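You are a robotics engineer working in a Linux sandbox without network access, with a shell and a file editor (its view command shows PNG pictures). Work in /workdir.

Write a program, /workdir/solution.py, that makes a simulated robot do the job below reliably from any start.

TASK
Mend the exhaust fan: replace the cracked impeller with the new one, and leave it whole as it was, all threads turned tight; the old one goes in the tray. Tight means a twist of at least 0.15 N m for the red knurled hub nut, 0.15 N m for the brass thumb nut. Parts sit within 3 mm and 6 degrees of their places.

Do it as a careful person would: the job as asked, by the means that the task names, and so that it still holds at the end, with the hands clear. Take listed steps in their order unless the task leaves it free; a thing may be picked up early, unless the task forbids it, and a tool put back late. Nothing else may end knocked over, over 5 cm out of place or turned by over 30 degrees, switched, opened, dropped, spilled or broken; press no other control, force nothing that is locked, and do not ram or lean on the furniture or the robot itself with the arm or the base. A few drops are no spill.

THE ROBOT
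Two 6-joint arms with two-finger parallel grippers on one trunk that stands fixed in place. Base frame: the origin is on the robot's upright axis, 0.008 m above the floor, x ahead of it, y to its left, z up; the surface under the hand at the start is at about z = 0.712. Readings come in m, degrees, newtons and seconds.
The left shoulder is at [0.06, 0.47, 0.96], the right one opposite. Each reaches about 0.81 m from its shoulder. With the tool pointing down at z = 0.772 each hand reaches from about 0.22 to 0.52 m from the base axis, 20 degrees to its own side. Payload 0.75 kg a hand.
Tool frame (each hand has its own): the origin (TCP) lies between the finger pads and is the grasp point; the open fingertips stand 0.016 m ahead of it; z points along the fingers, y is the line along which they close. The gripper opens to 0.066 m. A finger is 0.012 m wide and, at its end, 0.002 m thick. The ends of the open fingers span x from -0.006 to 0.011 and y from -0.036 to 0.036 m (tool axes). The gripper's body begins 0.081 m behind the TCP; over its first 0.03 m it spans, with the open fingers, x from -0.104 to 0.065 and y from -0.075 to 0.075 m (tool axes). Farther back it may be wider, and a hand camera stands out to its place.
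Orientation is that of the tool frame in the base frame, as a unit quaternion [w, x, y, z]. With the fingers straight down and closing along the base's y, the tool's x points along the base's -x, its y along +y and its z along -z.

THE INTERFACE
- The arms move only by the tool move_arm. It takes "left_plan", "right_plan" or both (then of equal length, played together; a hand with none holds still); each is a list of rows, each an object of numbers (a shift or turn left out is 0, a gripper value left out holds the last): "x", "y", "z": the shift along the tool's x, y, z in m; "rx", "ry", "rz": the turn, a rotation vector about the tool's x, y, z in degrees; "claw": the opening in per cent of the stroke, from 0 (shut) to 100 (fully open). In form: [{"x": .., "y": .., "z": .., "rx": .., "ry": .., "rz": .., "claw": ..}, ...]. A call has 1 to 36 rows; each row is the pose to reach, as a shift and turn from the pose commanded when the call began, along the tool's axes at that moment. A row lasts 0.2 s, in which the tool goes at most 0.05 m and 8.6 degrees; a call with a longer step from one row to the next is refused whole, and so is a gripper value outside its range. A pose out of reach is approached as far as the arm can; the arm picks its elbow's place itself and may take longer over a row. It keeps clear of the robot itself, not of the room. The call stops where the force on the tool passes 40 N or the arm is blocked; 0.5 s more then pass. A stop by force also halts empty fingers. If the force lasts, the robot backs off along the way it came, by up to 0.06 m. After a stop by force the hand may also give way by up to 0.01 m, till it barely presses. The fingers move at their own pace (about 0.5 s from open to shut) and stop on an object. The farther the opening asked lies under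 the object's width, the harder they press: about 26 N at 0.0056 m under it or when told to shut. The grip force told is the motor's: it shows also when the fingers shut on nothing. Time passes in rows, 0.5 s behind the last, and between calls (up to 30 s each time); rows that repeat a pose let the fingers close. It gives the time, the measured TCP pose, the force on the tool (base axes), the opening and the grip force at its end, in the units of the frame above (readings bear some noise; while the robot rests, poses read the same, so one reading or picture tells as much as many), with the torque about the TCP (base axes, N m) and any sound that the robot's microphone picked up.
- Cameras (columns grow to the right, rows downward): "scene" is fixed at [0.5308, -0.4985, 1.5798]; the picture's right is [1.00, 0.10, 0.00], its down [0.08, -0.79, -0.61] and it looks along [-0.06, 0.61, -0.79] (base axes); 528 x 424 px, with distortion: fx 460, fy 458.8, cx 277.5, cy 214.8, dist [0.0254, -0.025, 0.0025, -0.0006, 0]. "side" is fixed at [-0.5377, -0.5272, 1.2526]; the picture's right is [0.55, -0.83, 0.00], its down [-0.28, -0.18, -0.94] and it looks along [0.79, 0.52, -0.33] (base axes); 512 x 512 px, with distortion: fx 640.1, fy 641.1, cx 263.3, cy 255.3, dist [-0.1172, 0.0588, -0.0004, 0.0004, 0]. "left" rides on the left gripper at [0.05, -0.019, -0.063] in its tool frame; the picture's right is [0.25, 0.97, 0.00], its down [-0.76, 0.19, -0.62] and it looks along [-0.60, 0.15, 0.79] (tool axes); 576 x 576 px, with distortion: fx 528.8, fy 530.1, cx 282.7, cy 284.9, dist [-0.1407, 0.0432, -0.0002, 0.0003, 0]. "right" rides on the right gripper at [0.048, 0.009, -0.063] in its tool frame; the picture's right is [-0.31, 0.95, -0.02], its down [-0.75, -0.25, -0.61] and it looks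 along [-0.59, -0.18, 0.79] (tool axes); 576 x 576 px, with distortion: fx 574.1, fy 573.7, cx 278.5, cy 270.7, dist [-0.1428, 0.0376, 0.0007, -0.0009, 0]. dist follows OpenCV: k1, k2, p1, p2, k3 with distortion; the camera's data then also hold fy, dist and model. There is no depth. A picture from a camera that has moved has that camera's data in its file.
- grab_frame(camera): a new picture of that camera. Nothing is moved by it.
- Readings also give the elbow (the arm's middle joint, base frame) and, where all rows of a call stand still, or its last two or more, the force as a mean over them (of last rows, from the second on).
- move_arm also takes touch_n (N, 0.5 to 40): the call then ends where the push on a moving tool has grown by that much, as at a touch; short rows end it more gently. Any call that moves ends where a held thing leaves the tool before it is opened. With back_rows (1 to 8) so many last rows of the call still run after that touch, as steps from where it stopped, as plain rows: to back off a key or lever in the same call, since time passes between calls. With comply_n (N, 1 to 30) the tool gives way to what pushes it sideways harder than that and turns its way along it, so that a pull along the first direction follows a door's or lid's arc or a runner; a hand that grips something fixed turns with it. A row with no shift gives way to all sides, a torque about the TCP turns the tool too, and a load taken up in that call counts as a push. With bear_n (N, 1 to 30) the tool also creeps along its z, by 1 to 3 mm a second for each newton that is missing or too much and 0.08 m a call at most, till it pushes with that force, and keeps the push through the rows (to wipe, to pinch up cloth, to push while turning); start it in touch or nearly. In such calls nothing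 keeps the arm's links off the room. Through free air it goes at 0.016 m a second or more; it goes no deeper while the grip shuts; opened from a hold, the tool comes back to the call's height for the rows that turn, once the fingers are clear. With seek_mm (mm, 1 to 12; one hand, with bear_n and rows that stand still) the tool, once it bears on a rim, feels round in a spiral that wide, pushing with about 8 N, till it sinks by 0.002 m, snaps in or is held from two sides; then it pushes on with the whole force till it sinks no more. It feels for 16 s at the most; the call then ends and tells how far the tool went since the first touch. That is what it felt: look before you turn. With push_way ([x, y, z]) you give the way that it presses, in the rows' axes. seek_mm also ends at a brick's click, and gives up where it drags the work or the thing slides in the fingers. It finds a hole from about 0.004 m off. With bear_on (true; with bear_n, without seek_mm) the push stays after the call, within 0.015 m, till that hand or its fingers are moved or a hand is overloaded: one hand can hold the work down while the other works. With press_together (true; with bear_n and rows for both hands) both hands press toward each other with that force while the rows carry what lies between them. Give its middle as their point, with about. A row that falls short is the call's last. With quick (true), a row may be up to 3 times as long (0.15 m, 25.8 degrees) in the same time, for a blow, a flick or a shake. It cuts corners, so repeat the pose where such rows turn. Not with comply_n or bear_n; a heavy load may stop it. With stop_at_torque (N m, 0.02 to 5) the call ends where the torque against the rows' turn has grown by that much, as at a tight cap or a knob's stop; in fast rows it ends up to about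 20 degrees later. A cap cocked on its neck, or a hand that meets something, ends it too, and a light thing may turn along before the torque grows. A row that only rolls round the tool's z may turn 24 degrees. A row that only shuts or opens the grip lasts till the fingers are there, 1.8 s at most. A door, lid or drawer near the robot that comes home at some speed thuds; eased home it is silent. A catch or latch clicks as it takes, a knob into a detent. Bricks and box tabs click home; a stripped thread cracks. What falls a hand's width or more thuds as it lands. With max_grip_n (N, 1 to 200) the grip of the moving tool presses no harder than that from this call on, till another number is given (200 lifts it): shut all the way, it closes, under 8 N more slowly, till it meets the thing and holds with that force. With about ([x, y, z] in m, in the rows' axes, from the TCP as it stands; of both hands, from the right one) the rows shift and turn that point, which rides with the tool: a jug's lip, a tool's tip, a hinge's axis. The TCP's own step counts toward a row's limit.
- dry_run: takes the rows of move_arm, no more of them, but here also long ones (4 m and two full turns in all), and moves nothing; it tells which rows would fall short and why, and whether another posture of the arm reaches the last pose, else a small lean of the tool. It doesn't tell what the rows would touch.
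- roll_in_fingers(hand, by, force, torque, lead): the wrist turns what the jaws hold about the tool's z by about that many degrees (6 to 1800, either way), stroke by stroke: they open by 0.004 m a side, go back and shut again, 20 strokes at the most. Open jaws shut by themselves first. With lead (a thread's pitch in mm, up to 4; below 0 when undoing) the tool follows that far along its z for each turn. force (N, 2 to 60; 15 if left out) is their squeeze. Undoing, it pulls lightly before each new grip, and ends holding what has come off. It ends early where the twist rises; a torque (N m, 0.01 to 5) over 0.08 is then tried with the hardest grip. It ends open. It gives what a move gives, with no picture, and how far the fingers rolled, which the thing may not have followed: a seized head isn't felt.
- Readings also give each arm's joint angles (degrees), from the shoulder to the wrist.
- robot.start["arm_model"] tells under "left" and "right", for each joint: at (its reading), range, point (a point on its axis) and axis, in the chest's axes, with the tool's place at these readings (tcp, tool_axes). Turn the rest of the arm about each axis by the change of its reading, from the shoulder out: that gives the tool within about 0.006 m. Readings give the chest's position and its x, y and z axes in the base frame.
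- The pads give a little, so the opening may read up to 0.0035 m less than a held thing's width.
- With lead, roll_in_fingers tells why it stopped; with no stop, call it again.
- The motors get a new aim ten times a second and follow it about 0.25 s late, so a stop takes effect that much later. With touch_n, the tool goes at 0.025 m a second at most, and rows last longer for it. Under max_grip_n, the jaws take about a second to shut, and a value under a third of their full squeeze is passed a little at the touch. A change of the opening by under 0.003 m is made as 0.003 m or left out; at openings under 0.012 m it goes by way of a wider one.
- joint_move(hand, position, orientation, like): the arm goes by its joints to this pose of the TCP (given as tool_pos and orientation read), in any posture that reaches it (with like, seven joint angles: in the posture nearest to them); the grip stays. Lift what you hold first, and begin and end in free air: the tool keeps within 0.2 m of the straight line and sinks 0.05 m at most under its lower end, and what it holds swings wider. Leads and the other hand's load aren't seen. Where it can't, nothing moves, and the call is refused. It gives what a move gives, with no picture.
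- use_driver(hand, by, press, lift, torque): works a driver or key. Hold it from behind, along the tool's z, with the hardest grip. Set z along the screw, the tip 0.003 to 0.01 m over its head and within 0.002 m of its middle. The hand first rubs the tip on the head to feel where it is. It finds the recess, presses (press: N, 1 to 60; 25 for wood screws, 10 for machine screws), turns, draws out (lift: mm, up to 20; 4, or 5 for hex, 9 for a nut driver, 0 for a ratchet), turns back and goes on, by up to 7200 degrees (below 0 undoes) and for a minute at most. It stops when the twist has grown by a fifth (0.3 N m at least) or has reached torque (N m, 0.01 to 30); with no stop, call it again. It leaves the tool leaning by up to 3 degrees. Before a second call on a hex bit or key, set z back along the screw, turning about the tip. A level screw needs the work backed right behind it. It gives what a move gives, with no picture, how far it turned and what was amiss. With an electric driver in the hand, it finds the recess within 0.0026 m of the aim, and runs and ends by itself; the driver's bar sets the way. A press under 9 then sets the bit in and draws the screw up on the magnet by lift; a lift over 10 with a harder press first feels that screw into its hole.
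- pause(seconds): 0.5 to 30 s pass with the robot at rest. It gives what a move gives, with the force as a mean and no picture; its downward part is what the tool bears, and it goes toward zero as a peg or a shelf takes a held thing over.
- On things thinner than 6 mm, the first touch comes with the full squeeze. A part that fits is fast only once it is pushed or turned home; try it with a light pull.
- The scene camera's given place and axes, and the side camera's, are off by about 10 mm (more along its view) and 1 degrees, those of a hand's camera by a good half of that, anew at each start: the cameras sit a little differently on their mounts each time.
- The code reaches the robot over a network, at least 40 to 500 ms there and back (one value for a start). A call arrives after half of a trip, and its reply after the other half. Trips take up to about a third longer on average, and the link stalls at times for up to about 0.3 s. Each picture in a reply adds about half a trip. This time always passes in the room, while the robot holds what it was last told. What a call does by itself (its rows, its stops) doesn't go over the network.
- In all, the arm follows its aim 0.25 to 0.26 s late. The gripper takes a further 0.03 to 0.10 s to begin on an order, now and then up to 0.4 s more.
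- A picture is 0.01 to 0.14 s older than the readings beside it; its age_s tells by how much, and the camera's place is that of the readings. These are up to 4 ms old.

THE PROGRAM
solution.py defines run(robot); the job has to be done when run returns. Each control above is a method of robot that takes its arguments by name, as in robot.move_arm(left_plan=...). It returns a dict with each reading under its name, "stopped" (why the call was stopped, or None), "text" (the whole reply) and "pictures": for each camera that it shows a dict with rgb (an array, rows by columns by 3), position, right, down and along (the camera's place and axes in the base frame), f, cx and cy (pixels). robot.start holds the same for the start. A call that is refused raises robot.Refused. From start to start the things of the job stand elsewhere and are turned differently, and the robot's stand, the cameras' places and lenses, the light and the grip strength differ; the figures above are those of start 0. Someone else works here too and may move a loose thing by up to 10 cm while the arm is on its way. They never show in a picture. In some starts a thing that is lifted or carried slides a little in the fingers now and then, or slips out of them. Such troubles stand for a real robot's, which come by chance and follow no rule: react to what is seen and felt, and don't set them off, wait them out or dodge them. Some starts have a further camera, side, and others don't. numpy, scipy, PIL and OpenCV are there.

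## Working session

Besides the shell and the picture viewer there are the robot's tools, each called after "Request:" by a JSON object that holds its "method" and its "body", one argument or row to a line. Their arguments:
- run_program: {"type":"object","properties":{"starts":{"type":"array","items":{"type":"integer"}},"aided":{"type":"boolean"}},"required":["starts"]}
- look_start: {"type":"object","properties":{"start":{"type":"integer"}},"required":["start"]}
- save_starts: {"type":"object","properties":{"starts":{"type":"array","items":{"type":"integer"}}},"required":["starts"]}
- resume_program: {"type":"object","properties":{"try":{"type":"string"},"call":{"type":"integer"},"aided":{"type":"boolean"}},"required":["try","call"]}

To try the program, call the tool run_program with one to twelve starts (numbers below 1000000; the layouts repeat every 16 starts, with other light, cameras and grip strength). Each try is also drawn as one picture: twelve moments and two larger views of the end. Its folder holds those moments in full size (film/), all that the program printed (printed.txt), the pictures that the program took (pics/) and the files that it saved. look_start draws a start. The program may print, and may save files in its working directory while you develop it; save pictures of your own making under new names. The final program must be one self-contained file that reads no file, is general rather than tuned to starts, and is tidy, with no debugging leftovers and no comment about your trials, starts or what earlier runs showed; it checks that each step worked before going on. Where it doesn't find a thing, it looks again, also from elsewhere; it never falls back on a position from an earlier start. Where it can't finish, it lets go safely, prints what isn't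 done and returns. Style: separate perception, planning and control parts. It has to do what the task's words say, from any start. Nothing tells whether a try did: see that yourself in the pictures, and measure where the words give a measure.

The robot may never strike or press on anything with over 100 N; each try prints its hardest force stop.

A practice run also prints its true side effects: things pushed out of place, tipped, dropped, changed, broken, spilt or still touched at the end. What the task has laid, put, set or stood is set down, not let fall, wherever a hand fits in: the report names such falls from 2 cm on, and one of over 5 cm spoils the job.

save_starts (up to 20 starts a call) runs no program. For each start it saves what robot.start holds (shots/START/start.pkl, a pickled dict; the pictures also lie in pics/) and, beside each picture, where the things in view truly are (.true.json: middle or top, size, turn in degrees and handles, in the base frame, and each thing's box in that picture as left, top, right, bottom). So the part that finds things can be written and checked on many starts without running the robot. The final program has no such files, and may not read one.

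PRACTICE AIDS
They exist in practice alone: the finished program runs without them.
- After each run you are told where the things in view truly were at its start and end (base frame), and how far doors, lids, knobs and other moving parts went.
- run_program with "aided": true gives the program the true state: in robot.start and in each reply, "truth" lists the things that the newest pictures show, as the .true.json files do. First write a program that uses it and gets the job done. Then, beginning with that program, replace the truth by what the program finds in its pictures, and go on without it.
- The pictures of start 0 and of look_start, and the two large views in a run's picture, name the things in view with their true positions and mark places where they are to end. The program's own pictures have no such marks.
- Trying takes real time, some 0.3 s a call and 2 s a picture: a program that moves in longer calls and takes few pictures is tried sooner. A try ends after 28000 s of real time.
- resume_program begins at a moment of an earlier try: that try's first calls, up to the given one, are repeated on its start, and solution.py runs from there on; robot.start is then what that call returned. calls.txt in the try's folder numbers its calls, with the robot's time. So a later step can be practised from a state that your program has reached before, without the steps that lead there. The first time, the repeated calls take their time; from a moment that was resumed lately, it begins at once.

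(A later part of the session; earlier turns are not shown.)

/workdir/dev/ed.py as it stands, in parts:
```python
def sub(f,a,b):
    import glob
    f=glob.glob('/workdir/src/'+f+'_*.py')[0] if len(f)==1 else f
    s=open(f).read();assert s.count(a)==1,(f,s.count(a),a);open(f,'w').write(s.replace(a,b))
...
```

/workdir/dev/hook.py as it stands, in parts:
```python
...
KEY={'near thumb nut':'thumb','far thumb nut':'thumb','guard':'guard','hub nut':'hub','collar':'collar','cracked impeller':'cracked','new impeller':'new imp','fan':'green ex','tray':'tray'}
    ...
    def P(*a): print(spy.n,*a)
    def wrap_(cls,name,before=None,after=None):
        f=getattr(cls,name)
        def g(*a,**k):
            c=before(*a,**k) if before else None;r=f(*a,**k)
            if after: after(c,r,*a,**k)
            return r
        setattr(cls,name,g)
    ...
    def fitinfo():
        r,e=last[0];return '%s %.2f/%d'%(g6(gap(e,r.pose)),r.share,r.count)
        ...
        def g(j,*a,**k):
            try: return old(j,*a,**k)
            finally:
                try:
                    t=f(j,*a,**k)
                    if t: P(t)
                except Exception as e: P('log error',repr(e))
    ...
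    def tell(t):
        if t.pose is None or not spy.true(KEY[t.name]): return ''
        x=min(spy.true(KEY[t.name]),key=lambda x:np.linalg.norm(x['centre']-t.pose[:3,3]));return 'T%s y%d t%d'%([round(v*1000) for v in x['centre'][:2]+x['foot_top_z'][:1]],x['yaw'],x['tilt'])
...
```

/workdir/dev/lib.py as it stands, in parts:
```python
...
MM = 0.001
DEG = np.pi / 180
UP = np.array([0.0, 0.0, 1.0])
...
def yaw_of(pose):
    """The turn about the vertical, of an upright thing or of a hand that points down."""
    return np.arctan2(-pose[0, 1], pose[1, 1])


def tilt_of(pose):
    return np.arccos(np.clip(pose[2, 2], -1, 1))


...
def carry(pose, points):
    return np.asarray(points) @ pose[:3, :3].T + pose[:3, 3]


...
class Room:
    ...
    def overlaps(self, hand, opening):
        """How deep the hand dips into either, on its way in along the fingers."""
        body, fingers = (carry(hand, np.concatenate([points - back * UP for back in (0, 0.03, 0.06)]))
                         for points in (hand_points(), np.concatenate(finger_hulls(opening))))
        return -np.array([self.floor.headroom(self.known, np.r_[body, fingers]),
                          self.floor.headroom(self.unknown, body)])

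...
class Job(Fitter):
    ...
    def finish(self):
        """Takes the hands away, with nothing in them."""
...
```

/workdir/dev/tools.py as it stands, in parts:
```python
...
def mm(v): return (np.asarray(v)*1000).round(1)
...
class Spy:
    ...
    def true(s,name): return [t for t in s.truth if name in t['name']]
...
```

```bash
cd /workdir && sed -n 370,700p src/f_job.py
```

```text
            arm.settle(grasp(guard, guard.pose, heading))
            arm.grip(FULL_GRIP)
            start = upright(np.r_[fan.pose[:2, 3], goal[2, 3]], yaw_of(fan.pose))
            arm.move(shifted(goal @ inverse(start) @ arm.pose, 1.5 * MM * UP), stride=CREEP,
                     free=False)
            x, y, turned = *(arm.pose - guard.pose)[:2, 3], gap(start, goal)[5]
            self.bench.note(fan, nudged(fan.pose, np.r_[x, y, 0, 0, 0, turned / 2]))
            arm.open(guard.width + 20 * MM)
            arm.move(shifted(arm.pose, 65 * MM * UP), stride=SLOW)
            self.see(fan, 5 * MM, yaw_doubt=6 * DEG + abs(turned) / 5)
        raise Setback("the fan does not slide where it should")

    # ---- nuts

    @contextmanager
    def leaning_on(self, nut, force, depth):
        """Grips a nut and leans on it, so that the fan does not turn along with it."""
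        self.arm.grip(force)
        self.arm.press(depth)
        yield
        self.arm.press(0)
        self.arm.open(nut.width + 12 * MM)

    def wind_back(self, nut, sense):
        """Rolls the open fingers round a nut to the start of a stroke, and sees how high it is."""
        arm = self.arm
        arm.roll_to(-sense * ROLL_LIMIT)
        self.see(nut, 1.5 * MM)
        nut.rise = self.bench.offset(nut, nut.pose)[1]
        arm.settle(grasp(nut, nut.pose, yaw_of(arm.pose)), 1.2 * MM)
        return nut.rise

    def unscrew(self, nut):
        """Turns a nut off, stroke by stroke, until it climbs no more, and notes how far."""
        arm, rises = self.arm, [self.wind_back(nut, -1)]
        with self.leaning_on(nut, FULL_GRIP, FIRM_PRESS):
            arm.roll(-35 * DEG)
        while len(rises) < 3 or rises[-1] - rises[-3] > 0.9 * nut.pitch:
            arm.grip(LIGHT_GRIP)
            arm.roll_to(-ROLL_LIMIT, nut.pitch)
            arm.open(nut.width + 12 * MM)
            rises.append(self.wind_back(nut, -1))
        seated = rises[0] if rises[0] < 1.5 * MM else 0
        nut.thread = np.mean(rises[-2:]) - seated
        if nut.thread < 2.5 * nut.pitch:
            raise Setback(f"the {nut.name} does not come loose")

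    def draws_in(self, nut):
        """Turns a held nut on, as far as the wrist goes; tells whether the thread drew it down."""
        arm = self.arm
        arm.press(FIRM_PRESS)
        start, height, nut.on_pin = arm.joints[5], arm.pose[2, 3], True
        arm.roll_to(ROLL_LIMIT, nut.pitch)
        if height - arm.pose[2, 3] > 0.55 * nut.pitch:
            nut.engaged = nut.pitch * (start - arm.joints[5]) / (2 * np.pi)
        else:
            arm.roll_to(-start, nut.pitch)
            nut.on_pin = False
        return nut.on_pin

    def runs_down(self, nut):
        """Turns a nut on lightly to about half a turn short of its seat; tells whether it ran."""
        rises = [self.wind_back(nut, +1)]
        while (left := nut.thread - nut.engaged - 0.6 * MM) > 0.25 * nut.pitch:
            stroke = min(2 * np.pi * left / nut.pitch, 2 * ROLL_LIMIT)
            with self.leaning_on(nut, LIGHT_GRIP, LIGHT_PRESS):
                self.arm.roll_to(stroke - ROLL_LIMIT, nut.pitch)
            rises.append(self.wind_back(nut, +1))
            nut.engaged += rises[-2] - rises[-1]
            if left < nut.pitch or len(rises) > 2 and rises[-3] - nut.rise < 0.6 * nut.pitch:
                break
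        return nut.rise < 3.5 * MM

    def tightens(self, nut):
        """Turns a nut home in small steps; tells whether the wrist felt it get tight."""
        arm = self.arm
        for _ in range(5):
            twists = np.zeros(2)
            with self.leaning_on(nut, FULL_GRIP, FIRM_PRESS):
                while (np.sort(twists)[-2] < 1.85 * TIGHT and sum(twists > TIGHT) < 10
                       and arm.joints[5] > 4 * DEG - ROLL_LIMIT):
                    arm.roll((3 if twists[-1] > 0.8 * TIGHT else 10) * DEG, nut.pitch)
                    twists = np.r_[twists, arm.twist]
            if np.sort(twists)[-2] > 1.6 * TIGHT:
                return True
            self.wind_back(nut, +1)
        return False

    # ---- off the pins and onto them

    def offset_from_seat(self, doubt, height_doubt=0.3 * MM, yaw_doubt=0.25 * DEG):
        """How far the load is beside its pin and above its seat, both seen in one picture."""
        arm, bench = self.arm, self.bench
        self.see(bench.fan, doubt, self.look_past_load(), yaw_doubt, height_doubt)
        return bench.offset(arm.load, arm.pose @ arm.hold)

    def unscrewing(self, hand):
        """The hand's pose, turned back a little if it holds a nut, lest the thread catch."""
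        return hand @ upright((0, 0, 0), -12 * DEG * bool(self.arm.load.pitch))

    def pull_off(self, part):
        """Undoes a part and draws it off its pin, making sure that the fan stays down."""
        arm, heading = self.arm, self.heading_at_pin(part)
        self.approach(part, arm.chain.bearing(part.pose[:3, 3]) if part.pitch else heading)
        if part.pitch:
            self.unscrew(part)
        self.take(part, yaw_of(arm.pose))
        if part.pitch:
            arm.roll_to(wrap(arm.chain.bearing(part.pose[:3, 3]) - heading))
        start, lift = arm.pose, 14 * MM
        goal = self.unscrewing(start)
        part.on_pin = False
        while part.rise < part.travel + 3 * MM:
            goal, rise = shifted(goal, lift * UP), part.rise
            arm.move(goal, stride=CREEP, free=False)
            with suppress(Lost):
                rise = self.offset_from_seat(2.5 * MM, 2.5 * MM, 1.5 * DEG)[1]
            if rise < part.rise + 4 * MM:
                arm.move(shifted(start, -2 * MM * UP), stride=CREEP, free=False)
                part.on_pin = True
                raise Lost(part)
            part.rise, lift = rise, part.travel - rise + 12 * MM

    def over_pin(self, rise):
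        """The hand's pose with its load at a height above the seat."""
        arm, part = self.arm, self.arm.load
        pose = self.bench.above_seat(part, rise)
        yaw = yaw_of(pose) + self.heading_at_pin(part) - yaw_of(arm.hand_for(pose))
        return arm.hand_for(part.turned_like(pose, yaw))

    def thread_on(self, part):
        """Lines up the held part with its pin, feels for it, and lets the part go on it."""
        arm = self.arm
        self.bring(self.over_pin(part.travel + 20 * MM))
        self.offset_from_seat(4 * MM, 1.2 * MM, 1 * DEG)
        for attempt in range(8):
            arm.move(self.unscrewing(self.over_pin(part.travel + 9 * MM)), stride=SLOW,
                     free=not attempt)
            self.offset_from_seat(2 * MM)
            if part.pitch and not arm.runs_true:
                raise Askew(part)
            aside = np.r_[0.4 * MM * around(2.4 * attempt), 0, 0, 0.15 * DEG * (-1) ** attempt]
            if self.enters(part, nudged(self.over_pin(part.travel), np.sqrt(attempt) * aside)):
                part.on_pin = True
                self.let_go()
                return
            arm.press(-3 * MM)
        raise Setback(f"the {part.name} does not go on its pin")

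    def enters(self, part, on_top):
        """Sets the load on the top of its pin and on down; tells whether it went."""
        arm = self.arm
        arm.touch_down(on_top, 3 * MM, abs(part.holes).max())
        part.engaged = 0.0
        play = min(part.travel - part.thread, 5 * MM)
        if play > 2 * MM:
            arm.move(shifted(on_top, -play * UP), stride=CREEP, free=False)
        beside, part.rise = self.offset_from_seat(1.5 * MM)
        sunk = part.travel - part.rise > 1.5 * MM + beside
        if part.pitch:
            return beside < 1.6 * MM and self.draws_in(part) or sunk
        if not sunk:
            return False
        self.lower(self.over_pin(0))
        part.rise = 0.0
        return len(part.holes) == 1 or self.offset_from_seat(1.5 * MM)[1] < part.travel / 2

    def sits_home(self, part):
        arm, bench = self.arm, self.bench
        above = shifted(arm.pose, 40 * MM * UP)
        arm.move(above, pointing_down(above[:3, 3], self.heading_at_pin(part)), stride=SLOW)
        view = arm.look()
        self.see(part, 2.5 * MM, view)
        pose = part.pose
        self.see(bench.fan, 2.5 * MM, view.without(part.shape.hulls, pose), 2 * DEG, 1.2 * MM)
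        rise = (pose - bench.above_seat(part, 0))[2, 3]
        part.rise = 0.0 if rise < 2.5 * MM else rise
        return not part.rise

    def remove(self, part):
        """Takes a part off the fan and parks it on the table."""
        self.use(self.left)
        bench = self.bench
        if part is bench.old and part.on_pin:
            self.find(part)
        if part.on_pin:
            places = plan_parking(self.floor, self.arm.chain, bench, bench.fan.pose)
            place = places[part] if places else self.place_for(part, self.arm)
            self.pull_off(part)
            self.set_down(place)
        elif distance(part.pose, bench.fan.pose) < 60 * MM + part.shape.radius:
            place = self.place_for(part, self.left)
            self.carry_over(part, self.make_ready(part, self.left, np.inf, place), place)

    def fit(self, part):
        """Puts a part on its pin and makes sure that it sits home, and tight if it is a nut."""
        if part.on_pin:
            self.use(self.left)
            self.approach(part, self.heading_at_pin(part))
            part.engaged = part.thread - self.bench.offset(part, part.pose)[1]
        else:
            self.pick_up(part, *self.make_ready(part, self.left, (2 if part.pitch else 20) * DEG))
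            self.thread_on(part)
        fast = not part.pitch or self.runs_down(part) and self.tightens(part)
        if not (self.sits_home(part) and fast):
            self.pull_off(part)
            raise Setback(f"the {part.name} does not go home")


# ======================================================================================
# The job: its steps
# ======================================================================================

TRIES = 6


class Job(Fitter):
    """The steps of the repair, and what to do when one of them goes wrong."""

    def __init__(self, robot):
        super().__init__(robot)
        self.home = None
        self.missing = []

    def steps(self):
        yield "find the things", self.survey
        bench = self.bench
        yield "get the right hand's bearings", self.calibrate_right_arm
        yield "bring the fan within reach", self.draw_near
        for part in bench.fasteners + [bench.old]:
            yield f"take off the {part.name}", partial(self.remove, part)
            if part is bench.guard:
                yield "see how the blades stand", self.note_blades
        yield "fit the new impeller", partial(self.fit, bench.new)
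        yield "lay the cracked impeller in the tray", self.discard_old
        for part in reversed(bench.fasteners):
            yield f"fit the {part.name}", partial(self.fit, part)
        yield "slide the fan back", partial(self.slide_fan, self.home, 20 * MM)

    def draw_near(self):
        if self.home is None:
            self.home = self.bench.fan.pose
        self.slide_fan(workplace(self.left.chain, self.bench), 6 * MM)

    def note_blades(self):
        """Notes how the old impeller is turned; the new one will be fitted alike."""
        self.find(self.bench.old)
        self.bench.new.seat = self.bench.old.seat

    def discard_old(self):
        bench, old, tray = self.bench, self.bench.old, self.bench.tray
        if not bench.in_tray(old.pose) or tilt_of(old.pose) > 6 * DEG:
            arm = self.left if gets_to(self.left.chain, old, tray.pose, 21 * DEG) else self.right
            self.carry_over(old, self.make_ready(old, arm, LEAN_LIMIT, tray.pose), tray.pose)
        self.find(tray)
        if not bench.in_tray(old.pose):
            raise Lost(old)

    def attempt(self, step):
        """Does a step; after a setback it sorts things out and starts the step again."""
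        for earlier in range(TRIES):
            try:
                if earlier:
                    self.withdraw()
                while self.missing:
                    self.find(self.missing[-1])
                    self.missing.pop()
                step()
                return True
            except Setback as setback:
                print(f"Setback: {setback}.")
                if isinstance(setback, Lost):
                    self.miss(setback.thing)
        self.missing.clear()
        return False

    def miss(self, thing):
        if thing not in self.missing:
            self.missing.append(thing)

    def withdraw(self):
        """Frees the hand and lifts it; a load is left on its pin or set down on the table."""
        arm, part = self.arm, self.arm.load
        if part and not arm.holding:
            self.miss(part)
        if part and (part.on_pin or not arm.holding):
            self.let_go()
        if not arm.load:
            arm.open(max(arm.opening, 44 * MM))
        if self.bench:
            arm.travel(shifted(arm.pose, max(self.level - arm.pose[2, 3], 0) * UP), self.level)
        arm.anchor()
        if arm.load:
            self.set_down(self.place_for(part, arm))

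    def finish(self):
        """Takes the hands away, with nothing in them."""
        for _ in range(TRIES):
            with suppress(Setback):
                self.withdraw()
                self.rest()
                return


def run(robot):
    job = Job(robot)
    steps = job.steps()
    for name, step in steps:
        if not job.attempt(step):
            later = [name for name, _ in steps] if job.bench else ["the whole repair"]
            print("Not done:", "; ".join([name] + later))
            break
    else:
        print("The fan is mended.")
    job.finish()
```

```bash
cd /workdir && cat dev/hook.py dev/wrapper.py dev/smoke.py dev/brief.py dev/build.py dev/ed.py; cat dev/st.sh dev/l.sh dev/c.sh dev/log.sh
```

```text
import sys,traceback
from tools import *
import lib
KEY={'near thumb nut':'thumb','far thumb nut':'thumb','guard':'guard','hub nut':'hub','collar':'collar','cracked impeller':'cracked','new impeller':'new imp','fan':'green ex','tray':'tray'}
def install(spy,J):
    def P(*a): print(spy.n,*a)
    def wrap_(cls,name,before=None,after=None):
        f=getattr(cls,name)
        def g(*a,**k):
            c=before(*a,**k) if before else None;r=f(*a,**k)
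            if after: after(c,r,*a,**k)
            return r
        setattr(cls,name,g)
    def state(j):
        b=j.bench
        return b and dict(scale=b.scale,table=b.table,things={t.name:(t.pose,t.on_pin,getattr(t,'rise',0),getattr(t,'seat',0)) for t in b.parts+[b.fan,b.tray]},load=j.arm.load and j.arm.load.name,hold=j.arm.hold)
    wrap_(Arm,'photograph',None,lambda c,r,a:keep(spy,a,'',state=state(J[0])))
    last=[None]
    wrap_(lib,'locate',None,lambda c,r,v,sh,e,*a,**k:last.__setitem__(0,(r,e)))
    def fitinfo():
        r,e=last[0];return '%s %.2f/%d'%(g6(gap(e,r.pose)),r.share,r.count)
    def logged(name,f):
        old=getattr(Job,name)
        def g(j,*a,**k):
            try: return old(j,*a,**k)
            finally:
                try:
                    t=f(j,*a,**k)
                    if t: P(t)
                except Exception as e: P('log error',repr(e))
        setattr(Job,name,g)
    def tell(t):
        if t.pose is None or not spy.true(KEY[t.name]): return ''
        x=min(spy.true(KEY[t.name]),key=lambda x:np.linalg.norm(x['centre']-t.pose[:3,3]));return 'T%s y%d t%d'%([round(v*1000) for v in x['centre'][:2]+x['foot_top_z'][:1]],x['yaw'],x['tilt'])
    logged('see',lambda j,t,d,*a,**k:'   see %s %s %s'%(t.name,fitinfo(),tell(t))+(' rise %.2f'%((t.pose-j.bench.above_seat(t,0))[2,3]*1000) if t.on_pin else ''))
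    logged('look_past_load',lambda j:j.arm.load and '   held %s w%.1f F%s %s'%(fitinfo(),j.arm.opening*1000,j.arm.read('force'),tell(j.arm.load)))
    wrap_(Job,'offset_from_seat',None,lambda c,r,j,*d:P('   offset',mm(r),'travel',mm(j.arm.load.travel)))
    logged('find_fingers',lambda j,p:'mount %s %s'%(mm(j.arm.mount[:3,3]),fitinfo()))
    wrap_(lib,'calibrate',None,lambda c,r,ch,m,s,*a,**k:P('cal',len(s),'%.2f/%d'%s[-1].fit[2:],'size %.3f'%(r.size*.96),mm(r.landmark[:3,3]),((ch.home-r.chain.home)/DEG).round(1),'misfit %.1f'%r.misfit.std(),[round(t['size'][0]/.17,3) for t in spy.true('green ex') if 'size' in t]))
    wrap_(Bench,'scan',None,lambda c,r,b,v,t,*a:r.share>.65 and P('   scan',t.name,mm(r.pose[:3,3]),'%.2f/%d'%r[2:]))
    wrap_(Arm,'settle',lambda *a,**k:spy.n,lambda c,r,a,g,*x,**k:spy.n>c and P('   settle',spy.n-c,g6(gap(g,a.pose))))
    wrap_(Arm,'move',None,lambda c,r,a,*g,**k:(k.get('free')==False or np.linalg.norm(gap(g[-1],a.pose)[:3])>.006) and P('   moved',g6(gap(g[-1],a.pose)),'F',a.read('force')))
    j0=[0]
    wrap_(Arm,'move',lambda a,*g,**k:j0.__setitem__(0,a.joints))
    wrap_(Arm,'learn',lambda a,w,d:pickle.dump(dict(n=spy.n,side=a.side,before=j0[0],wanted=w,after=a.joints,d=d,sag=a.sag.copy(),drag=a.drag.copy(),slack=a.chain.slack(w),pose=a.pose,load=a.load and a.load.name),open('moves.pkl','ab')))
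    wrap_(Arm,'press',None,lambda c,r,a,d:d and P('   press',a.read('force')))
    wrap_(Arm,'roll',None,lambda c,r,a,an,*g,**k:abs(an)<11*DEG and print('%.2f'%a.twist,end=' '))
    for n in('approach','take','run_down','tighten','thread_on','set_down','inspect','find','carry_over','pick_up','let_go','lower','unscrew'):
        wrap_(Job,n,(lambda n:lambda j,*a,**k:P(n,j.arm.side[0],*[getattr(x,'name',None) or (round(x/DEG) if np.ndim(x)==0 and n!='spin' else mm(x[:3,3]) if np.ndim(x)==2 else x) for x in a]))(n))
    wrap_(Job,'draws_in',lambda j,n:j.arm.pose[2,3],lambda c,r,j,n:P('   drew',mm(c-j.arm.pose[2,3]),r))
    vs=[]
    wrap_(Floor,'__init__',lambda f,views,h:vs.__setitem__(slice(None),views))
    wrap_(lib,'plan_parking',None,lambda c,r,f,ch,b,w:cv2.imwrite('floor.png',floor_picture(f,vs[::-1],b,r,w)))
def go(robot,until=None,extra=None):
    sys.stdout=open('out.txt','w',buffering=1)
    try:
        first=0;spy=Spy(robot)
        if robot.start.get('clock',1)>0:
            f=sorted(glob.glob('/workdir/runs/*/state_*_%.1f.pkl'%robot.start['clock']))[-1];print('resumed',f)
            job,first,spy.n=pickle.load(open(f,'rb'));job.left.robot=job.right.robot=spy
            for a in(job.left,job.right): vars(a).setdefault('drag',np.zeros(6))
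            fresh=Bench(job.bench.scale)
            for a,b in zip(job.bench.parts+[job.bench.fan,job.bench.tray],fresh.parts+[fresh.fan,fresh.tray]):
                for k,v in vars(b).items():
                    if k not in('pose','on_pin','rise','seat','parking','colour','tight','thread') or not hasattr(a,k): setattr(a,k,v)
            for k,v in vars(fresh).items(): vars(job.bench).setdefault(k,v)
        else: job=Job(spy)
        install(spy,[job])
        if os.path.exists('/tmp/patch.py'): exec(open('/tmp/patch.py').read())
        if extra and extra(job,spy): return
        for k,(name,step) in enumerate(job.steps()):
            if k<first: continue
            if k>first:
                c=spy.pause(seconds=.5)['clock'];pickle.dump((job,k,spy.n),open('state_%d_%.1f.pkl'%(spy.n,c),'wb'))
            print('=== STEP',spy.n,name,'(%.0fs)'%(time.time()-spy.t0))
            if until and until in name: return
            if not job.attempt(step): print('FAILED',name);return
        print('FINISHED')
    except Exception: traceback.print_exc(file=sys.stdout)
import sys; sys.path.insert(0,'/workdir/dev')
from hook import go
def run(robot): go(robot)
"""flow test against a crude stand-in for the robot; fits return what was expected"""
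from tools import *
import lib,hook
N=sys.argv[1];run='015_start'+N;st=pickle.load(open(f'/workdir/runs/{run}/start.pkl','rb'));T=truths(run);J=[None]
class Mock:
    class Refused(Exception): pass
    def __init__(s):
        s.start=st;s.arms={h:Arm(Fake(st),h) for h in('left','right')};s.r=dict(st);s.t=0
    def put(s,h,aim):
        a=s.arms[h];a.aim=aim;a.joints=a.nominal.solve(aim,a.joints);q=a.joints-a.nominal.slack(a.joints)[0];P=a.nominal.forward(q)[0]
        assert abs(q[5])<175*DEG and np.linalg.norm(gap(a.nominal.forward(a.joints)[0],aim))<.002,('reach',q/DEG)
        j=np.zeros(7);j[a.JOINTS]=q*a.senses/DEG;s.r={**s.r,h+'_tool_pos':P[:3,3],h+'_orientation':np.roll(Rotation.from_matrix(P[:3,:3]).as_quat(),1),h+'_joint angles':j,'stopped':None,'text':''}
    def joint_move(s,hand,position,orientation): s.put(hand,pose_of(position,Rotation.from_quat(np.roll(orientation,-1)).as_matrix()));return s.r
    def pause(s,seconds): return s.r
    def move_arm(s,left_plan=None,right_plan=None,**k):
        h='left' if left_plan else 'right';a=s.arms[h];base=a.aim;rows=left_plan or right_plan;assert len(rows)<=36;json.dumps([rows,k])
        for r in rows:
            g=lambda *n:np.array([r.get(x,0) for x in n],float);s.put(h,base@pose_of(g(*'xyz'),turn(g('rx','ry','rz')*DEG)))
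            if 'claw' in r:
                assert 0<=r['claw']<=100;s.r[h+'_gripper_width']=r['claw']*STROKE/100 or min(J[0].bench.parts,key=lambda p:np.linalg.norm(carry(p.pose,(p.tips+.016)*UP)-J[0].arm.pose[:3,3])).width-.001
        s.t=s.t+.05 if 2<rows[-1].get("rz",0)<11 else 0;s.r[h+'_wrist_torque']=[0,0,s.t]
        return s.r
    def grab_frame(s,camera): return st
def fit(v,sh,e,*a,**k): return Fit(e,np.eye(6)*1e-8,1.,400)
lib.locate=lib.refine=fit;lib.search=lambda v,sh,c,r,p,*a:[fit(v,sh,foot(T['green exhaust fan'],45) if p==np.pi else foot(T['tray']) if p==np.pi/2 else foot(T['new impeller']))]
lib.bare_table=lambda v,P:(P[...,1]<.65)
old=Job.__init__
def init(j,r): old(j,r);J[0]=j
Job.__init__=init;roll=Arm.roll
def rl(a,angle,pitch=0.):
    roll(a,angle,pitch);advance=pitch*angle/2/np.pi
    if advance:
        b=J[0].bench;p=min([p for p in b.parts if p.pitch],key=lambda p:distance(p.pose,a.pose));p.pose=b.above_seat(p,np.clip(p.rise-advance,0,.0065))
Arm.roll=rl;hook.keep=lambda *a,**k:0;cv2.imwrite=lambda *a:0
os.makedirs('/tmp/smoke',exist_ok=True);os.chdir('/tmp/smoke');hook.go(Mock())
"""compact story of a run"""
import re,sys,glob
run=glob.glob('/workdir/runs/'+sys.argv[1])[0];a,b=(int(x) for x in (sys.argv[2:4] or (0,99999)));n=0;out=''
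for l in open(run+'/out.txt'):
    m=re.match(r'((?:-?\d\.\d\d )*)(\d+) +(.*)',l)
    if l.startswith('==='): n=int(l.split()[2])
    if m: n=int(m[2])
    if not a<=n<=b: continue
    if not m: out+='\n'+l.strip()[:110].replace('=== STEP ','')+' ';continue
    t=m[3];w=t.split()
    if m[1]: k=m[1].split();out+='tw(%d)['%len(k)+' '.join(str(round(float(x)*100)) for x in k[-9:])+'] '
    if 'rise' in w and ('nut' in w or prev=='inspect'): out+='%.1f '%float(w[-1])
    elif w[0]=='offset': out+='o'+re.sub(r' +',',',t[t.index('[')+1:t.index(']')].strip())+' '
    elif w[0] in('find','scan','rescue','right_up'): out+='<%d %s> '%(n,t[:70])
    elif w[0] in('tighten','inspect','thread_on','set_down','run_down','unscrew','pick_up'): out+='%s@%d '%(w[0][:4],n)
    prev=w[0]
print(out)
import glob,sys
def source(skip=()):
    return ''.join(open(f).read() for f in sorted(glob.glob('/workdir/src/[a-z]_*.py')) if f.split('/')[-1][0] not in skip).rstrip()+'\n'
if __name__=='__main__':
    open('/workdir/dev/lib.py','w').write(source())
    if 'final' in sys.argv: open('/workdir/solution.py','w').write(source())
def sub(f,a,b):
    import glob
    f=glob.glob('/workdir/src/'+f+'_*.py')[0] if len(f)==1 else f
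    s=open(f).read();assert s.count(a)==1,(f,s.count(a),a);open(f,'w').write(s.replace(a,b))
def put(f,name,text):
    """replaces a whole def or class (with its indentation taken from the text)"""
    import glob,re
    f=glob.glob('/workdir/src/'+f+'_*.py')[0];L=open(f).read().split('\n')
    hits=[i for i,l in enumerate(L) if re.match(r'\s*(def|class) '+name+r'\b',l)]
    text=text.strip('\n')
    if len(hits)>1: hits=[i for i in hits if L[i].split('(')[0]==text.split('(')[0]]
    assert len(hits)==1,(name,hits);i=hits[0];ind=len(L[i])-len(L[i].lstrip());j=i+1
    while j<len(L) and (not L[j].strip() or len(L[j])-len(L[j].lstrip())>ind): j+=1
    k=j
    while not L[j-1].strip(): j-=1
    open(f,'w').write('\n'.join(L[:i]+(text.split('\n')+L[j:] if text else L[k:])))
#!/bin/bash
# status of all starts of a run: the setbacks with their steps
for d in $(ls -d /workdir/runs/$1_start* | sort -t t -k3 -n); do echo -n "## ${d##*_}: "; awk '/^===/{s=$3" "$4" "$5" "$6" "$7" "$8;sub(/ *\(.*/,"",s)} /^[0-9]+ /{n=$1} /Setback|FAIL|FINI|rror|Not done|mended/{l=substr($0,1,95);sub(/Setback: /,"",l); if(l==p){printf "+"}else{if(s!=q)printf "\n  [%s]",s; printf " @%s %s",n,l};p=l;q=s}END{print ""}' $d/out.txt; done
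#!/bin/bash
/workdir/dev/log.sh $1 $2 $3 | grep -vE " settle${4:+|$4}" | sed -E 's/\[[-0-9. ]*\] ([01]\.[0-9]*\/)/\1/; s/(moved \[[^]]*\]) \[[^]]*\]/\1/' | cut -c1-160
#!/bin/bash
/workdir/dev/log.sh $1 $2 $3 calls.log 300 | grep -v picture | sed -E "s/np.float64//g; s/move_ . t[0-9/]* //; s/'//g; s/[()]//g"
#!/bin/bash
# log.sh run from to
awk -v a=$2 -v b=$3 '{n=($1=="===")?$3:$1; if(n ~ /^[0-9]+$/) c=n} c>=a && c<=b' /workdir/runs/$1/${4:-out.txt} | sed -E 's/ +/ /g; s/\[ /[/g; s/ \]/]/g; s/, /,/g; s/ thumb nut//; s/ impeller//' | cut -c1-${5:-170}
```

```bash
cd /workdir && cat dev/tools.py; cat dev/t35.py; ls runs | tail -20; ls runs/026_start0 | head -30
```

```text
import sys,pickle,json,glob,time,os
sys.path.insert(0,'/workdir/dev')
from lib import *
np.set_printoptions(suppress=True,precision=3,linewidth=190)
def mm(v): return (np.asarray(v)*1000).round(1)
def g6(g): return '%s %s'%(mm(g[:3]),(g[3:]/DEG).round(1))
def picture(view,sc=1):
    im=((view.rgb[...,::-1].clip(0,255)/255.)**.7*255).astype(np.uint8)
    return cv2.resize(im,None,fx=sc,fy=sc,interpolation=cv2.INTER_CUBIC)
def draw(view,shape,pose,im=None,sc=1):
    if im is None: im=picture(view,sc)
    P,U,N,K=view.outline(shape,pose);ok=view.shows(U)
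    if ok.sum()<1: return im
    off,c=view.nearest_edges(U[ok],N[ok],K[ok],3);good=(abs(off)<1.2)&(c>.038)
    for u,g in zip(U[ok],good): cv2.circle(im,tuple(np.round(((u+.5)*sc-.5)*8).astype(int).tolist()),12,(0,255,0) if g else (0,0,255),-1,cv2.LINE_AA,3)
    return im
def sheet(ims,cols,size,out,labels=None):
    rows=(len(ims)+cols-1)//cols;M=np.zeros((rows*size,cols*size,3),np.uint8)
    for k,im in enumerate(ims):
        s=size/max(im.shape[:2]);im=cv2.resize(im,None,fx=s,fy=s,interpolation=cv2.INTER_AREA if s<1 else cv2.INTER_CUBIC)[:size,:size]
        r,c=divmod(k,cols);M[r*size:r*size+im.shape[0],c*size:c*size+im.shape[1]]=im
        if labels: cv2.putText(M,str(labels[k]),(c*size+3,r*size+14),0,.45,(0,255,255),1)
    cv2.imwrite('/workdir/v/'+out,M)
class Fake:
    def __init__(s,start): s.start=start
class Spy:
    """wraps the robot: numbers calls, logs them, keeps each picture's data"""
    def __init__(s,robot,n=0):
        s.robot=robot;s.start=robot.start;s.Refused=robot.Refused;s.n=n;s.last=robot.start;s.truth=robot.start.get('truth',[]);s.log=open('calls.log','w',buffering=1);s.t0=time.time()
    def __getstate__(s): return {}
    def __setstate__(s,d): pass
    def __getattr__(s,name):
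        if name.startswith('_') or name=='robot': raise AttributeError(name)
        def call(**kw):
            r=getattr(s.robot,name)(**kw);s.n+=1
            if name=='grab_frame':
                s.truth=r.get('truth',[]);s.shot={k:v for k,v in r['pictures'][kw['camera']].items() if k!='rgb'};os.makedirs('own',exist_ok=True);cv2.imwrite('own/%d.png'%s.n,r['pictures'][kw['camera']]['rgb'][...,::-1],[cv2.IMWRITE_PNG_COMPRESSION,1])
                print(s.n,'picture',kw['camera'],file=s.log)
            elif 'clock' in r:
                s.last=r;h=kw.get('hand') or ('left' if 'left_plan' in kw else 'right');rows=kw.get(h+'_plan',[{}])
                ex=[l for l in r['text'].split('\n') if not l.startswith(('clock','left_','right_','chest','left joints','right joints'))]
                print(s.n,name[:5],h[0],'t%.0f/%.0f'%(r['clock'],time.time()-s.t0),len(rows),{k:round(v*(1000 if k in 'xyz' else 1),1) for k,v in {**rows[0],**rows[-1]}.items() if abs(v)>(.001 if k in 'xyz' else 1) or k=='claw'},
                      {k:v for k,v in kw.items() if k not in(h+'_plan','hand','position','orientation')} or '',mm(r[h+'_tool_pos']),'j7',r[h+'_joint angles'][6],'F',r.get(h+'_mean force',r[h+'_force']),'Tz',r[h+'_wrist_torque'][2],'w',mm(r[h+'_gripper_width']),r[h+'_grasp_force'],ex or '',file=s.log)
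            return r
        return call
    def true(s,name): return [t for t in s.truth if name in t['name']]
    def tell(s,*names):
        return '; '.join('%s %s y%d t%d'%(t['name'].split()[0]+'.'+t['name'].split()[-1],[round(x*1000) for x in t['centre'][:2]+t['foot_top_z']],t['yaw'],t['tilt']) for n in names for t in s.true(n))
def keep(spy,arm,tag,**more):
    with open('views.pkl','ab') as f:
        pickle.dump(dict(n=spy.n,tag=tag,shot=spy.shot,side=arm.side,reading=arm.reading,pose=arm.pose,mount=arm.mount.copy(),joints=arm.joints,opening=arm.opening,truth=spy.truth,**more),f)
def records(run):
    out=[]
    with open(f'/workdir/runs/{run}/views.pkl','rb') as f:
        while True:
            try: r=pickle.load(f)
            except EOFError: return out
            r['run']=run;out.append(r)
def view_of(r,fingers=True):
    v=View({**r['shot'],'rgb':cv2.imread(f"/workdir/runs/{r['run']}/own/{r['n']}.png")[...,::-1]});v.camera=r['pose']@r['mount']
    if fingers: v=v.without(finger_hulls(r['opening']),r['pose'])
    return v
def bundle(mk,P,free,items,rngs=(10,8,6,5,4,3,3,3),tilt=.05,side=.05):
    """items: [view,pose,scale]; mk(P)->Shape in mm"""
    P=dict(P);n=len(free)
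    def alledges(sh,eye): return Edges(*sh.contours(eye),None)
    for rng in rngs:
        Js=[];O=[];W=[]
        base=mk(P);var={k:mk({**P,k:P[k]+.01}) for k in free}
        for i,(v,T,sc) in enumerate(items):
            eye=carry(inverse(T),v.camera[:3,3]);sh=base.placed(scale=sc);e=alledges(sh,eye);X=carry(T,e.points);U=v.project(X)
            al=unit(v.project(carry(T,e.points+1e-4*e.tangents))-U);N=np.c_[-al[:,1],al[:,0]];ok=~hidden(e.points,eye,sh.solids)&v.shows(U)
            X,U,N=X[ok],U[ok],N[ok];off,st=v.nearest_edges(U,N,e.kinds[ok],rng)
            G=np.stack([((v.project(X+1e-5*a)-U)*N).sum(1)/1e-5 for a in np.eye(3)],1)
            J=np.zeros((len(U),n+6*len(items)));J[:,n+6*i:n+6*i+6]=np.c_[G*MM,np.cross(X-T[:3,3],G)*DEG]
            for j,k in enumerate(free):
                e2=alledges(var[k].placed(scale=sc),eye);J[:,j]=((carry(T,e2.points[ok])-X)*G).sum(1)/.01
            Js.append(J);O.append(off);W.append(np.clip((st-.02)/.06,0,1))
        J=np.vstack(Js);off=np.concatenate(O);w0=np.concatenate(W);x=np.zeros(J.shape[1]);D=np.diag([.05]*n+[side,side,.05,tilt,tilt,.05]*len(items))
        for c in(rng,rng*.6,rng*.35,rng*.3):
            w=w0/(1+((off-J@x)/c)**2)**2;H=(J.T*w)@J+D;x=np.linalg.solve(H,(J.T*w)@off)
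        for j,k in enumerate(free):P[k]+=x[j]
        for i,it in enumerate(items): it[1]=nudged(it[1],x[n+6*i:n+6*i+6]*np.r_[[MM]*3,[DEG]*3])
    sd=np.sqrt(np.diag(np.linalg.inv(H)))
    print('med',np.median(abs(off-J@x)).round(2),' '.join(f'{k}={P[k]:.2f}({sd[j]:.2f})' for j,k in enumerate(free)))
    return P
def rectify(view,T,scale,half,px):
    g=np.linspace(-half,half,px);x,y=np.meshgrid(g,-g);U=view.project(carry(T,np.stack([x,y,0*x],-1)*scale))
    im=cv2.remap(picture(view),np.float32(U),None,cv2.INTER_CUBIC)
    for k in range(-int(half//10),int(half//10)+1):
        for j in range(-int(half//10),int(half//10)+1): cv2.circle(im,(int(px/2+k*10*px/2/half),int(px/2+j*10*px/2/half)),2 if k==j==0 else 1,(255,0,0),-1)
    return im

def fitfan(r,sh,sd=4*MM):
    v=view_of(r);A=lever(r['fan'][:3,3]-r['pose'][:3,3]);f=locate(v,sh.placed(scale=r['scale']),r['fan'],A@spread(sd,1.5*DEG,1.5*DEG)@A.T,4);return [v,f.pose,r['scale']]
def truepose(r,name):
    t=min([t for t in r['truth'] if name in t['name']],key=lambda t:np.linalg.norm(t['centre']-r['pose'][:3,3]))
    return upright([*t['centre'][:2],t['centre'][2]-t['size'][2]/2],t['yaw']*DEG)
def fitpart(r,name,sh,yaw=1e-4,tilt=.5*DEG):
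    v=view_of(r);f=locate(v,sh.placed(scale=r['scale']),truepose(r,name),spread(3*MM,tilt,yaw),4);return [v,f.pose,r['scale']]
def truths(run):
    T={}
    for r in records(run):
        for t in r['truth']: t.setdefault('centre',t.get('top'));T.setdefault(t['name'],t)
    return T
def foot(t,add=0): return upright([*t['centre'][:2],t['foot_top_z'][0]],(t['yaw']+add)*DEG)
def runs(pat): return [r.split('/')[-1] for r in sorted(glob.glob('/workdir/runs/'+pat+'*'),key=lambda s:int(s.split('start')[-1]))]
def floor_picture(fl,vs,b,pl,w):
    P=cv2.resize(fl.points,None,fx=2,fy=2);im=np.zeros(P.shape,np.uint8)
    for v in vs[::-1]:
        U=np.float32(v.project(P));m=v.shows(U);im[m]=cv2.remap(picture(v),U,None,1)[m]
    def con(m,col): cv2.drawContours(im,cv2.findContours(cv2.resize(np.uint8(m),None,fx=2,fy=2),cv2.RETR_LIST,1)[0],-1,col,1)
    con(fl.table,(0,255,0));con(fl.roomy(),(0,255,255));con(fl.footprint(b.fan.shape,w,0),(255,255,0))
    for th in b.standing(): con(fl.footprint(th.shape,th.pose,0),(255,0,0))
    for p,T in (pl or {}).items(): con(cv2.morphologyEx(fl.footprint(p.shape,T,0),cv2.MORPH_CLOSE,np.ones((3,3))),(0,0,255))
    return im[::-1,::-1][:,20:480]
KEY={'near thumb nut':'thumb','far thumb nut':'thumb','guard':'guard','hub nut':'hub','collar':'collar','cracked impeller':'cracked','new impeller':'new imp','fan':'green ex','tray':'tray'}
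def bench_of(r):
    s=r['state'];b=Bench(s['scale']);b.table=s['table'];load=None
    for t in b.parts+[b.fan,b.tray]:
        t.pose,t.on_pin,t.rise,t.seat=s['things'][t.name]
        if t.name==s['load']: load=t
    return b,load,s['hold']
def true_of(r,t,near=None):
    c=[x for x in r['truth'] if KEY[t.name] in x['name']]
    return min(c,key=lambda x:np.linalg.norm(x['centre']-(t.pose if near is None else near)[:3,3])) if c else None
from tools import *
for run in runs('022')+['015_start%d'%k for k in(2,7,8,10,11,12)]:
  R=records(run);S=[r for r in R if r['state']]
  if not S: continue
  b=bench_of(S[0])[0];T={t:t.pose for t in(b.new,b.tray)};t0=time.time()
  V=[view_of(r) for r in R if not r['state'] and r['n']>=8 and r['opening']>.06][:11]
  b.tray.pose=b.new.pose=None;s=run
  for t in T:
    fs=[b.scan(v,t,np.array([.4,0]),.45) for v in V];t.pose=T[t]
    s+=' | '+' '.join('%s%.2f/%d'%('' if distance(f.pose,T[t])<.04 else 'X',*f[2:]) for f in fs if f.share>.68)
  print(s,round(time.time()-t0),flush=True)
022_start9
023_start0
024_start0
024_start14
024_start3
024_start6
025_start0
026_start16
026_start18
026_start19
026_start20
026_start22
026_start23
026_start24
026_start26
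026_start27
026_start28
026_start30
026_start31
027_start7ls: cannot access 'runs/026_start0': No such file or directory
```

```bash
cd /workdir && cat > /tmp/e.py <<'EOF'
import sys;sys.path.insert(0,'dev')
from ed import *
h='dev/hook.py'
sub(h,"""lambda c,r,b,v,t,*a:r.share>.65 and P('   scan',t.name,mm(r.pose[:3,3]),'%.2f/%d'%r[2:]))""","""lambda c,r,b,v,t,*a:r and P('   scan',t.name,*['%s t%d %.2f/%d'%((f.pose[:3,3]*1000).round().astype(int),tilt_of(f.pose)/DEG,*f[2:]) for f in r[:1]],tell(t,r[0].pose)))""")
sub(h,"""    def tell(t):
        if t.pose is None or not spy.true(KEY[t.name]): return ''
        x=min(spy.true(KEY[t.name]),key=lambda x:np.linalg.norm(x['centre']-t.pose[:3,3]));""","""    def tell(t,pose=None):
        pose=t.pose if pose is None else pose
        for x in spy.truth: x.setdefault('centre',x.get('top'))
        if pose is None or not spy.true(KEY[t.name]): return ''
        x=min(spy.true(KEY[t.name]),key=lambda x:np.linalg.norm(x['centre']-pose[:3,3]));""")
sub(h,"('approach','take','run_down','tighten','thread_on','set_down','inspect','find','carry_over','pick_up','let_go','lower','unscrew')","('approach','take','runs_down','tightens','thread_on','set_down','sits_home','find','pick_up','let_go','lower','unscrew','withdraw','pull_off')")
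sub(h,"""    wrap_(Job,'draws_in'""","""    wrap_(Job,'choose_grip',None,lambda c,r,j,p,l,pl:P('   grip',p.name,j.arm.side[0],r and (np.array(r)/DEG).round()))
    wrap_(Job,'finds_on_pin',None,lambda c,r,j,p:r and P('   on pin',p.name,fitinfo(),mm(p.rise)))
    wrap_(Arm,'reaches',None,lambda c,r,a,g:r or P('   no reach',mm(g[:3,3]),round(yaw_of(g)/DEG)))
    wrap_(Job,'draws_in'""")
sub(h,"""            for a in(job.left,job.right): vars(a).setdefault('drag',np.zeros(6))
""","")
sub(h,"('pose','on_pin','rise','seat','parking','colour','tight','thread')","('pose','on_pin','rise','seat','engaged','thread')")
sub(h,"""print('FAILED',name);return
        print('FINISHED')""","""print('FAILED',name);break
        else: print('FINISHED')
        job.finish()""")
sub('d',"""        body, fingers = (carry(hand, np.concatenate([points - back * UP for back in (0, 0.03, 0.06)]))
""","""        backs = np.outer((0, 30 * MM, 60 * MM), UP)
        body, fingers = (carry(hand, np.concatenate([points - back for back in backs]))
""")
b='dev/brief.py'
sub(b,"prev=='inspect'","prev=='sits_home'")
sub(b,"('tighten','inspect','thread_on','set_down','run_down','unscrew','pick_up')","('tightens','sits_home','thread_on','set_down','runs_down','unscrew','pick_up','withdraw')")
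sub(b,"('find','scan','rescue','right_up')","('find','scan','no')")
EOF
python /tmp/e.py && python dev/build.py && grep -l set_fan dev/*.py; python -m pyflakes dev/lib.py 2>&1 | head; awk 'length>100' dev/lib.py; grep -n "dry" runs/027_start7/calls.txt | head -5; head -c 1500 runs/027_start7/out.txt
```

```text
dev/t17.py
dev/t20.py
dev/t22.py
dev/t25.py
dev/t28.py
dev/t36.py
dev/t37.py
python3.13: No module named pyflakes
4:4 7.1 s dry_run
5:5 7.3 s dry_run
6:6 7.4 s dry_run
7:7 7.6 s dry_run
8:8 7.7 s dry_run
{'stopped': None, 'text': "right hand would fall short: row 1 (row 1: the arm would meet the robot's body; short by 0.064 m and 0.0 degrees; no clear posture reaches the last pose from here)", 'right hand would fall short': "row 1 (row 1: the arm would meet the robot's body; short by 0.064 m and 0.0 degrees; no clear posture reaches the last pose from here)", 'truth': [{'name': 'new impeller', 'centre': [0.298, -0.027, 0.724], 'size': [0.103, 0.105, 0.028], 'yaw': 65.0, 'tilt': 0, 'foot_top_z': [0.71, 0.738]}, {'name': 'wire guard', 'centre': [0.36, 0.172, 0.792], 'size': [0.206, 0.125, 0.048], 'yaw': -38.0, 'tilt': 0, 'foot_top_z': [0.768, 0.815]}, {'name': 'red knurled hub nut', 'centre': [0.36, 0.172, 0.787], 'size': [0.024, 0.024, 0.019], 'yaw': -83.0, 'tilt': 0, 'foot_top_z': [0.778, 0.797]}, {'name': 'brass thumb nut', 'centre': [0.285, 0.23, 0.779], 'size': [0.024, 0.024, 0.016], 'yaw': -83.0, 'tilt': 0, 'foot_top_z': [0.771, 0.787]}, {'name': 'brass thumb nut', 'centre': [0.434, 0.114, 0.779], 'size': [0.024, 0.024, 0.016], 'yaw': -83.0, 'tilt': 0, 'foot_top_z': [0.771, 0.787]}, {'name': 'cracked impeller', 'centre': [0.36, 0.169, 0.754], 'size': [0.103, 0.105, 0.028], 'yaw': -83.0, 'tilt': 0, 'foot_top_z': [0.74, 0.769]}, {'name': 'fan scrap', 'top': [0.234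, -0.183, 0.715], 'size': [0.137, 0.137], 'yaw': -117.0}, {'name': 'screw box', 'centre': [0.431, -0.299, 0.727], 'size': [0.066, 0.042, 0.033], 'yaw': -92.0, 'tilt': 0, 'foot_top_z': [0.711, 0.744]}, {'name': 'see
```

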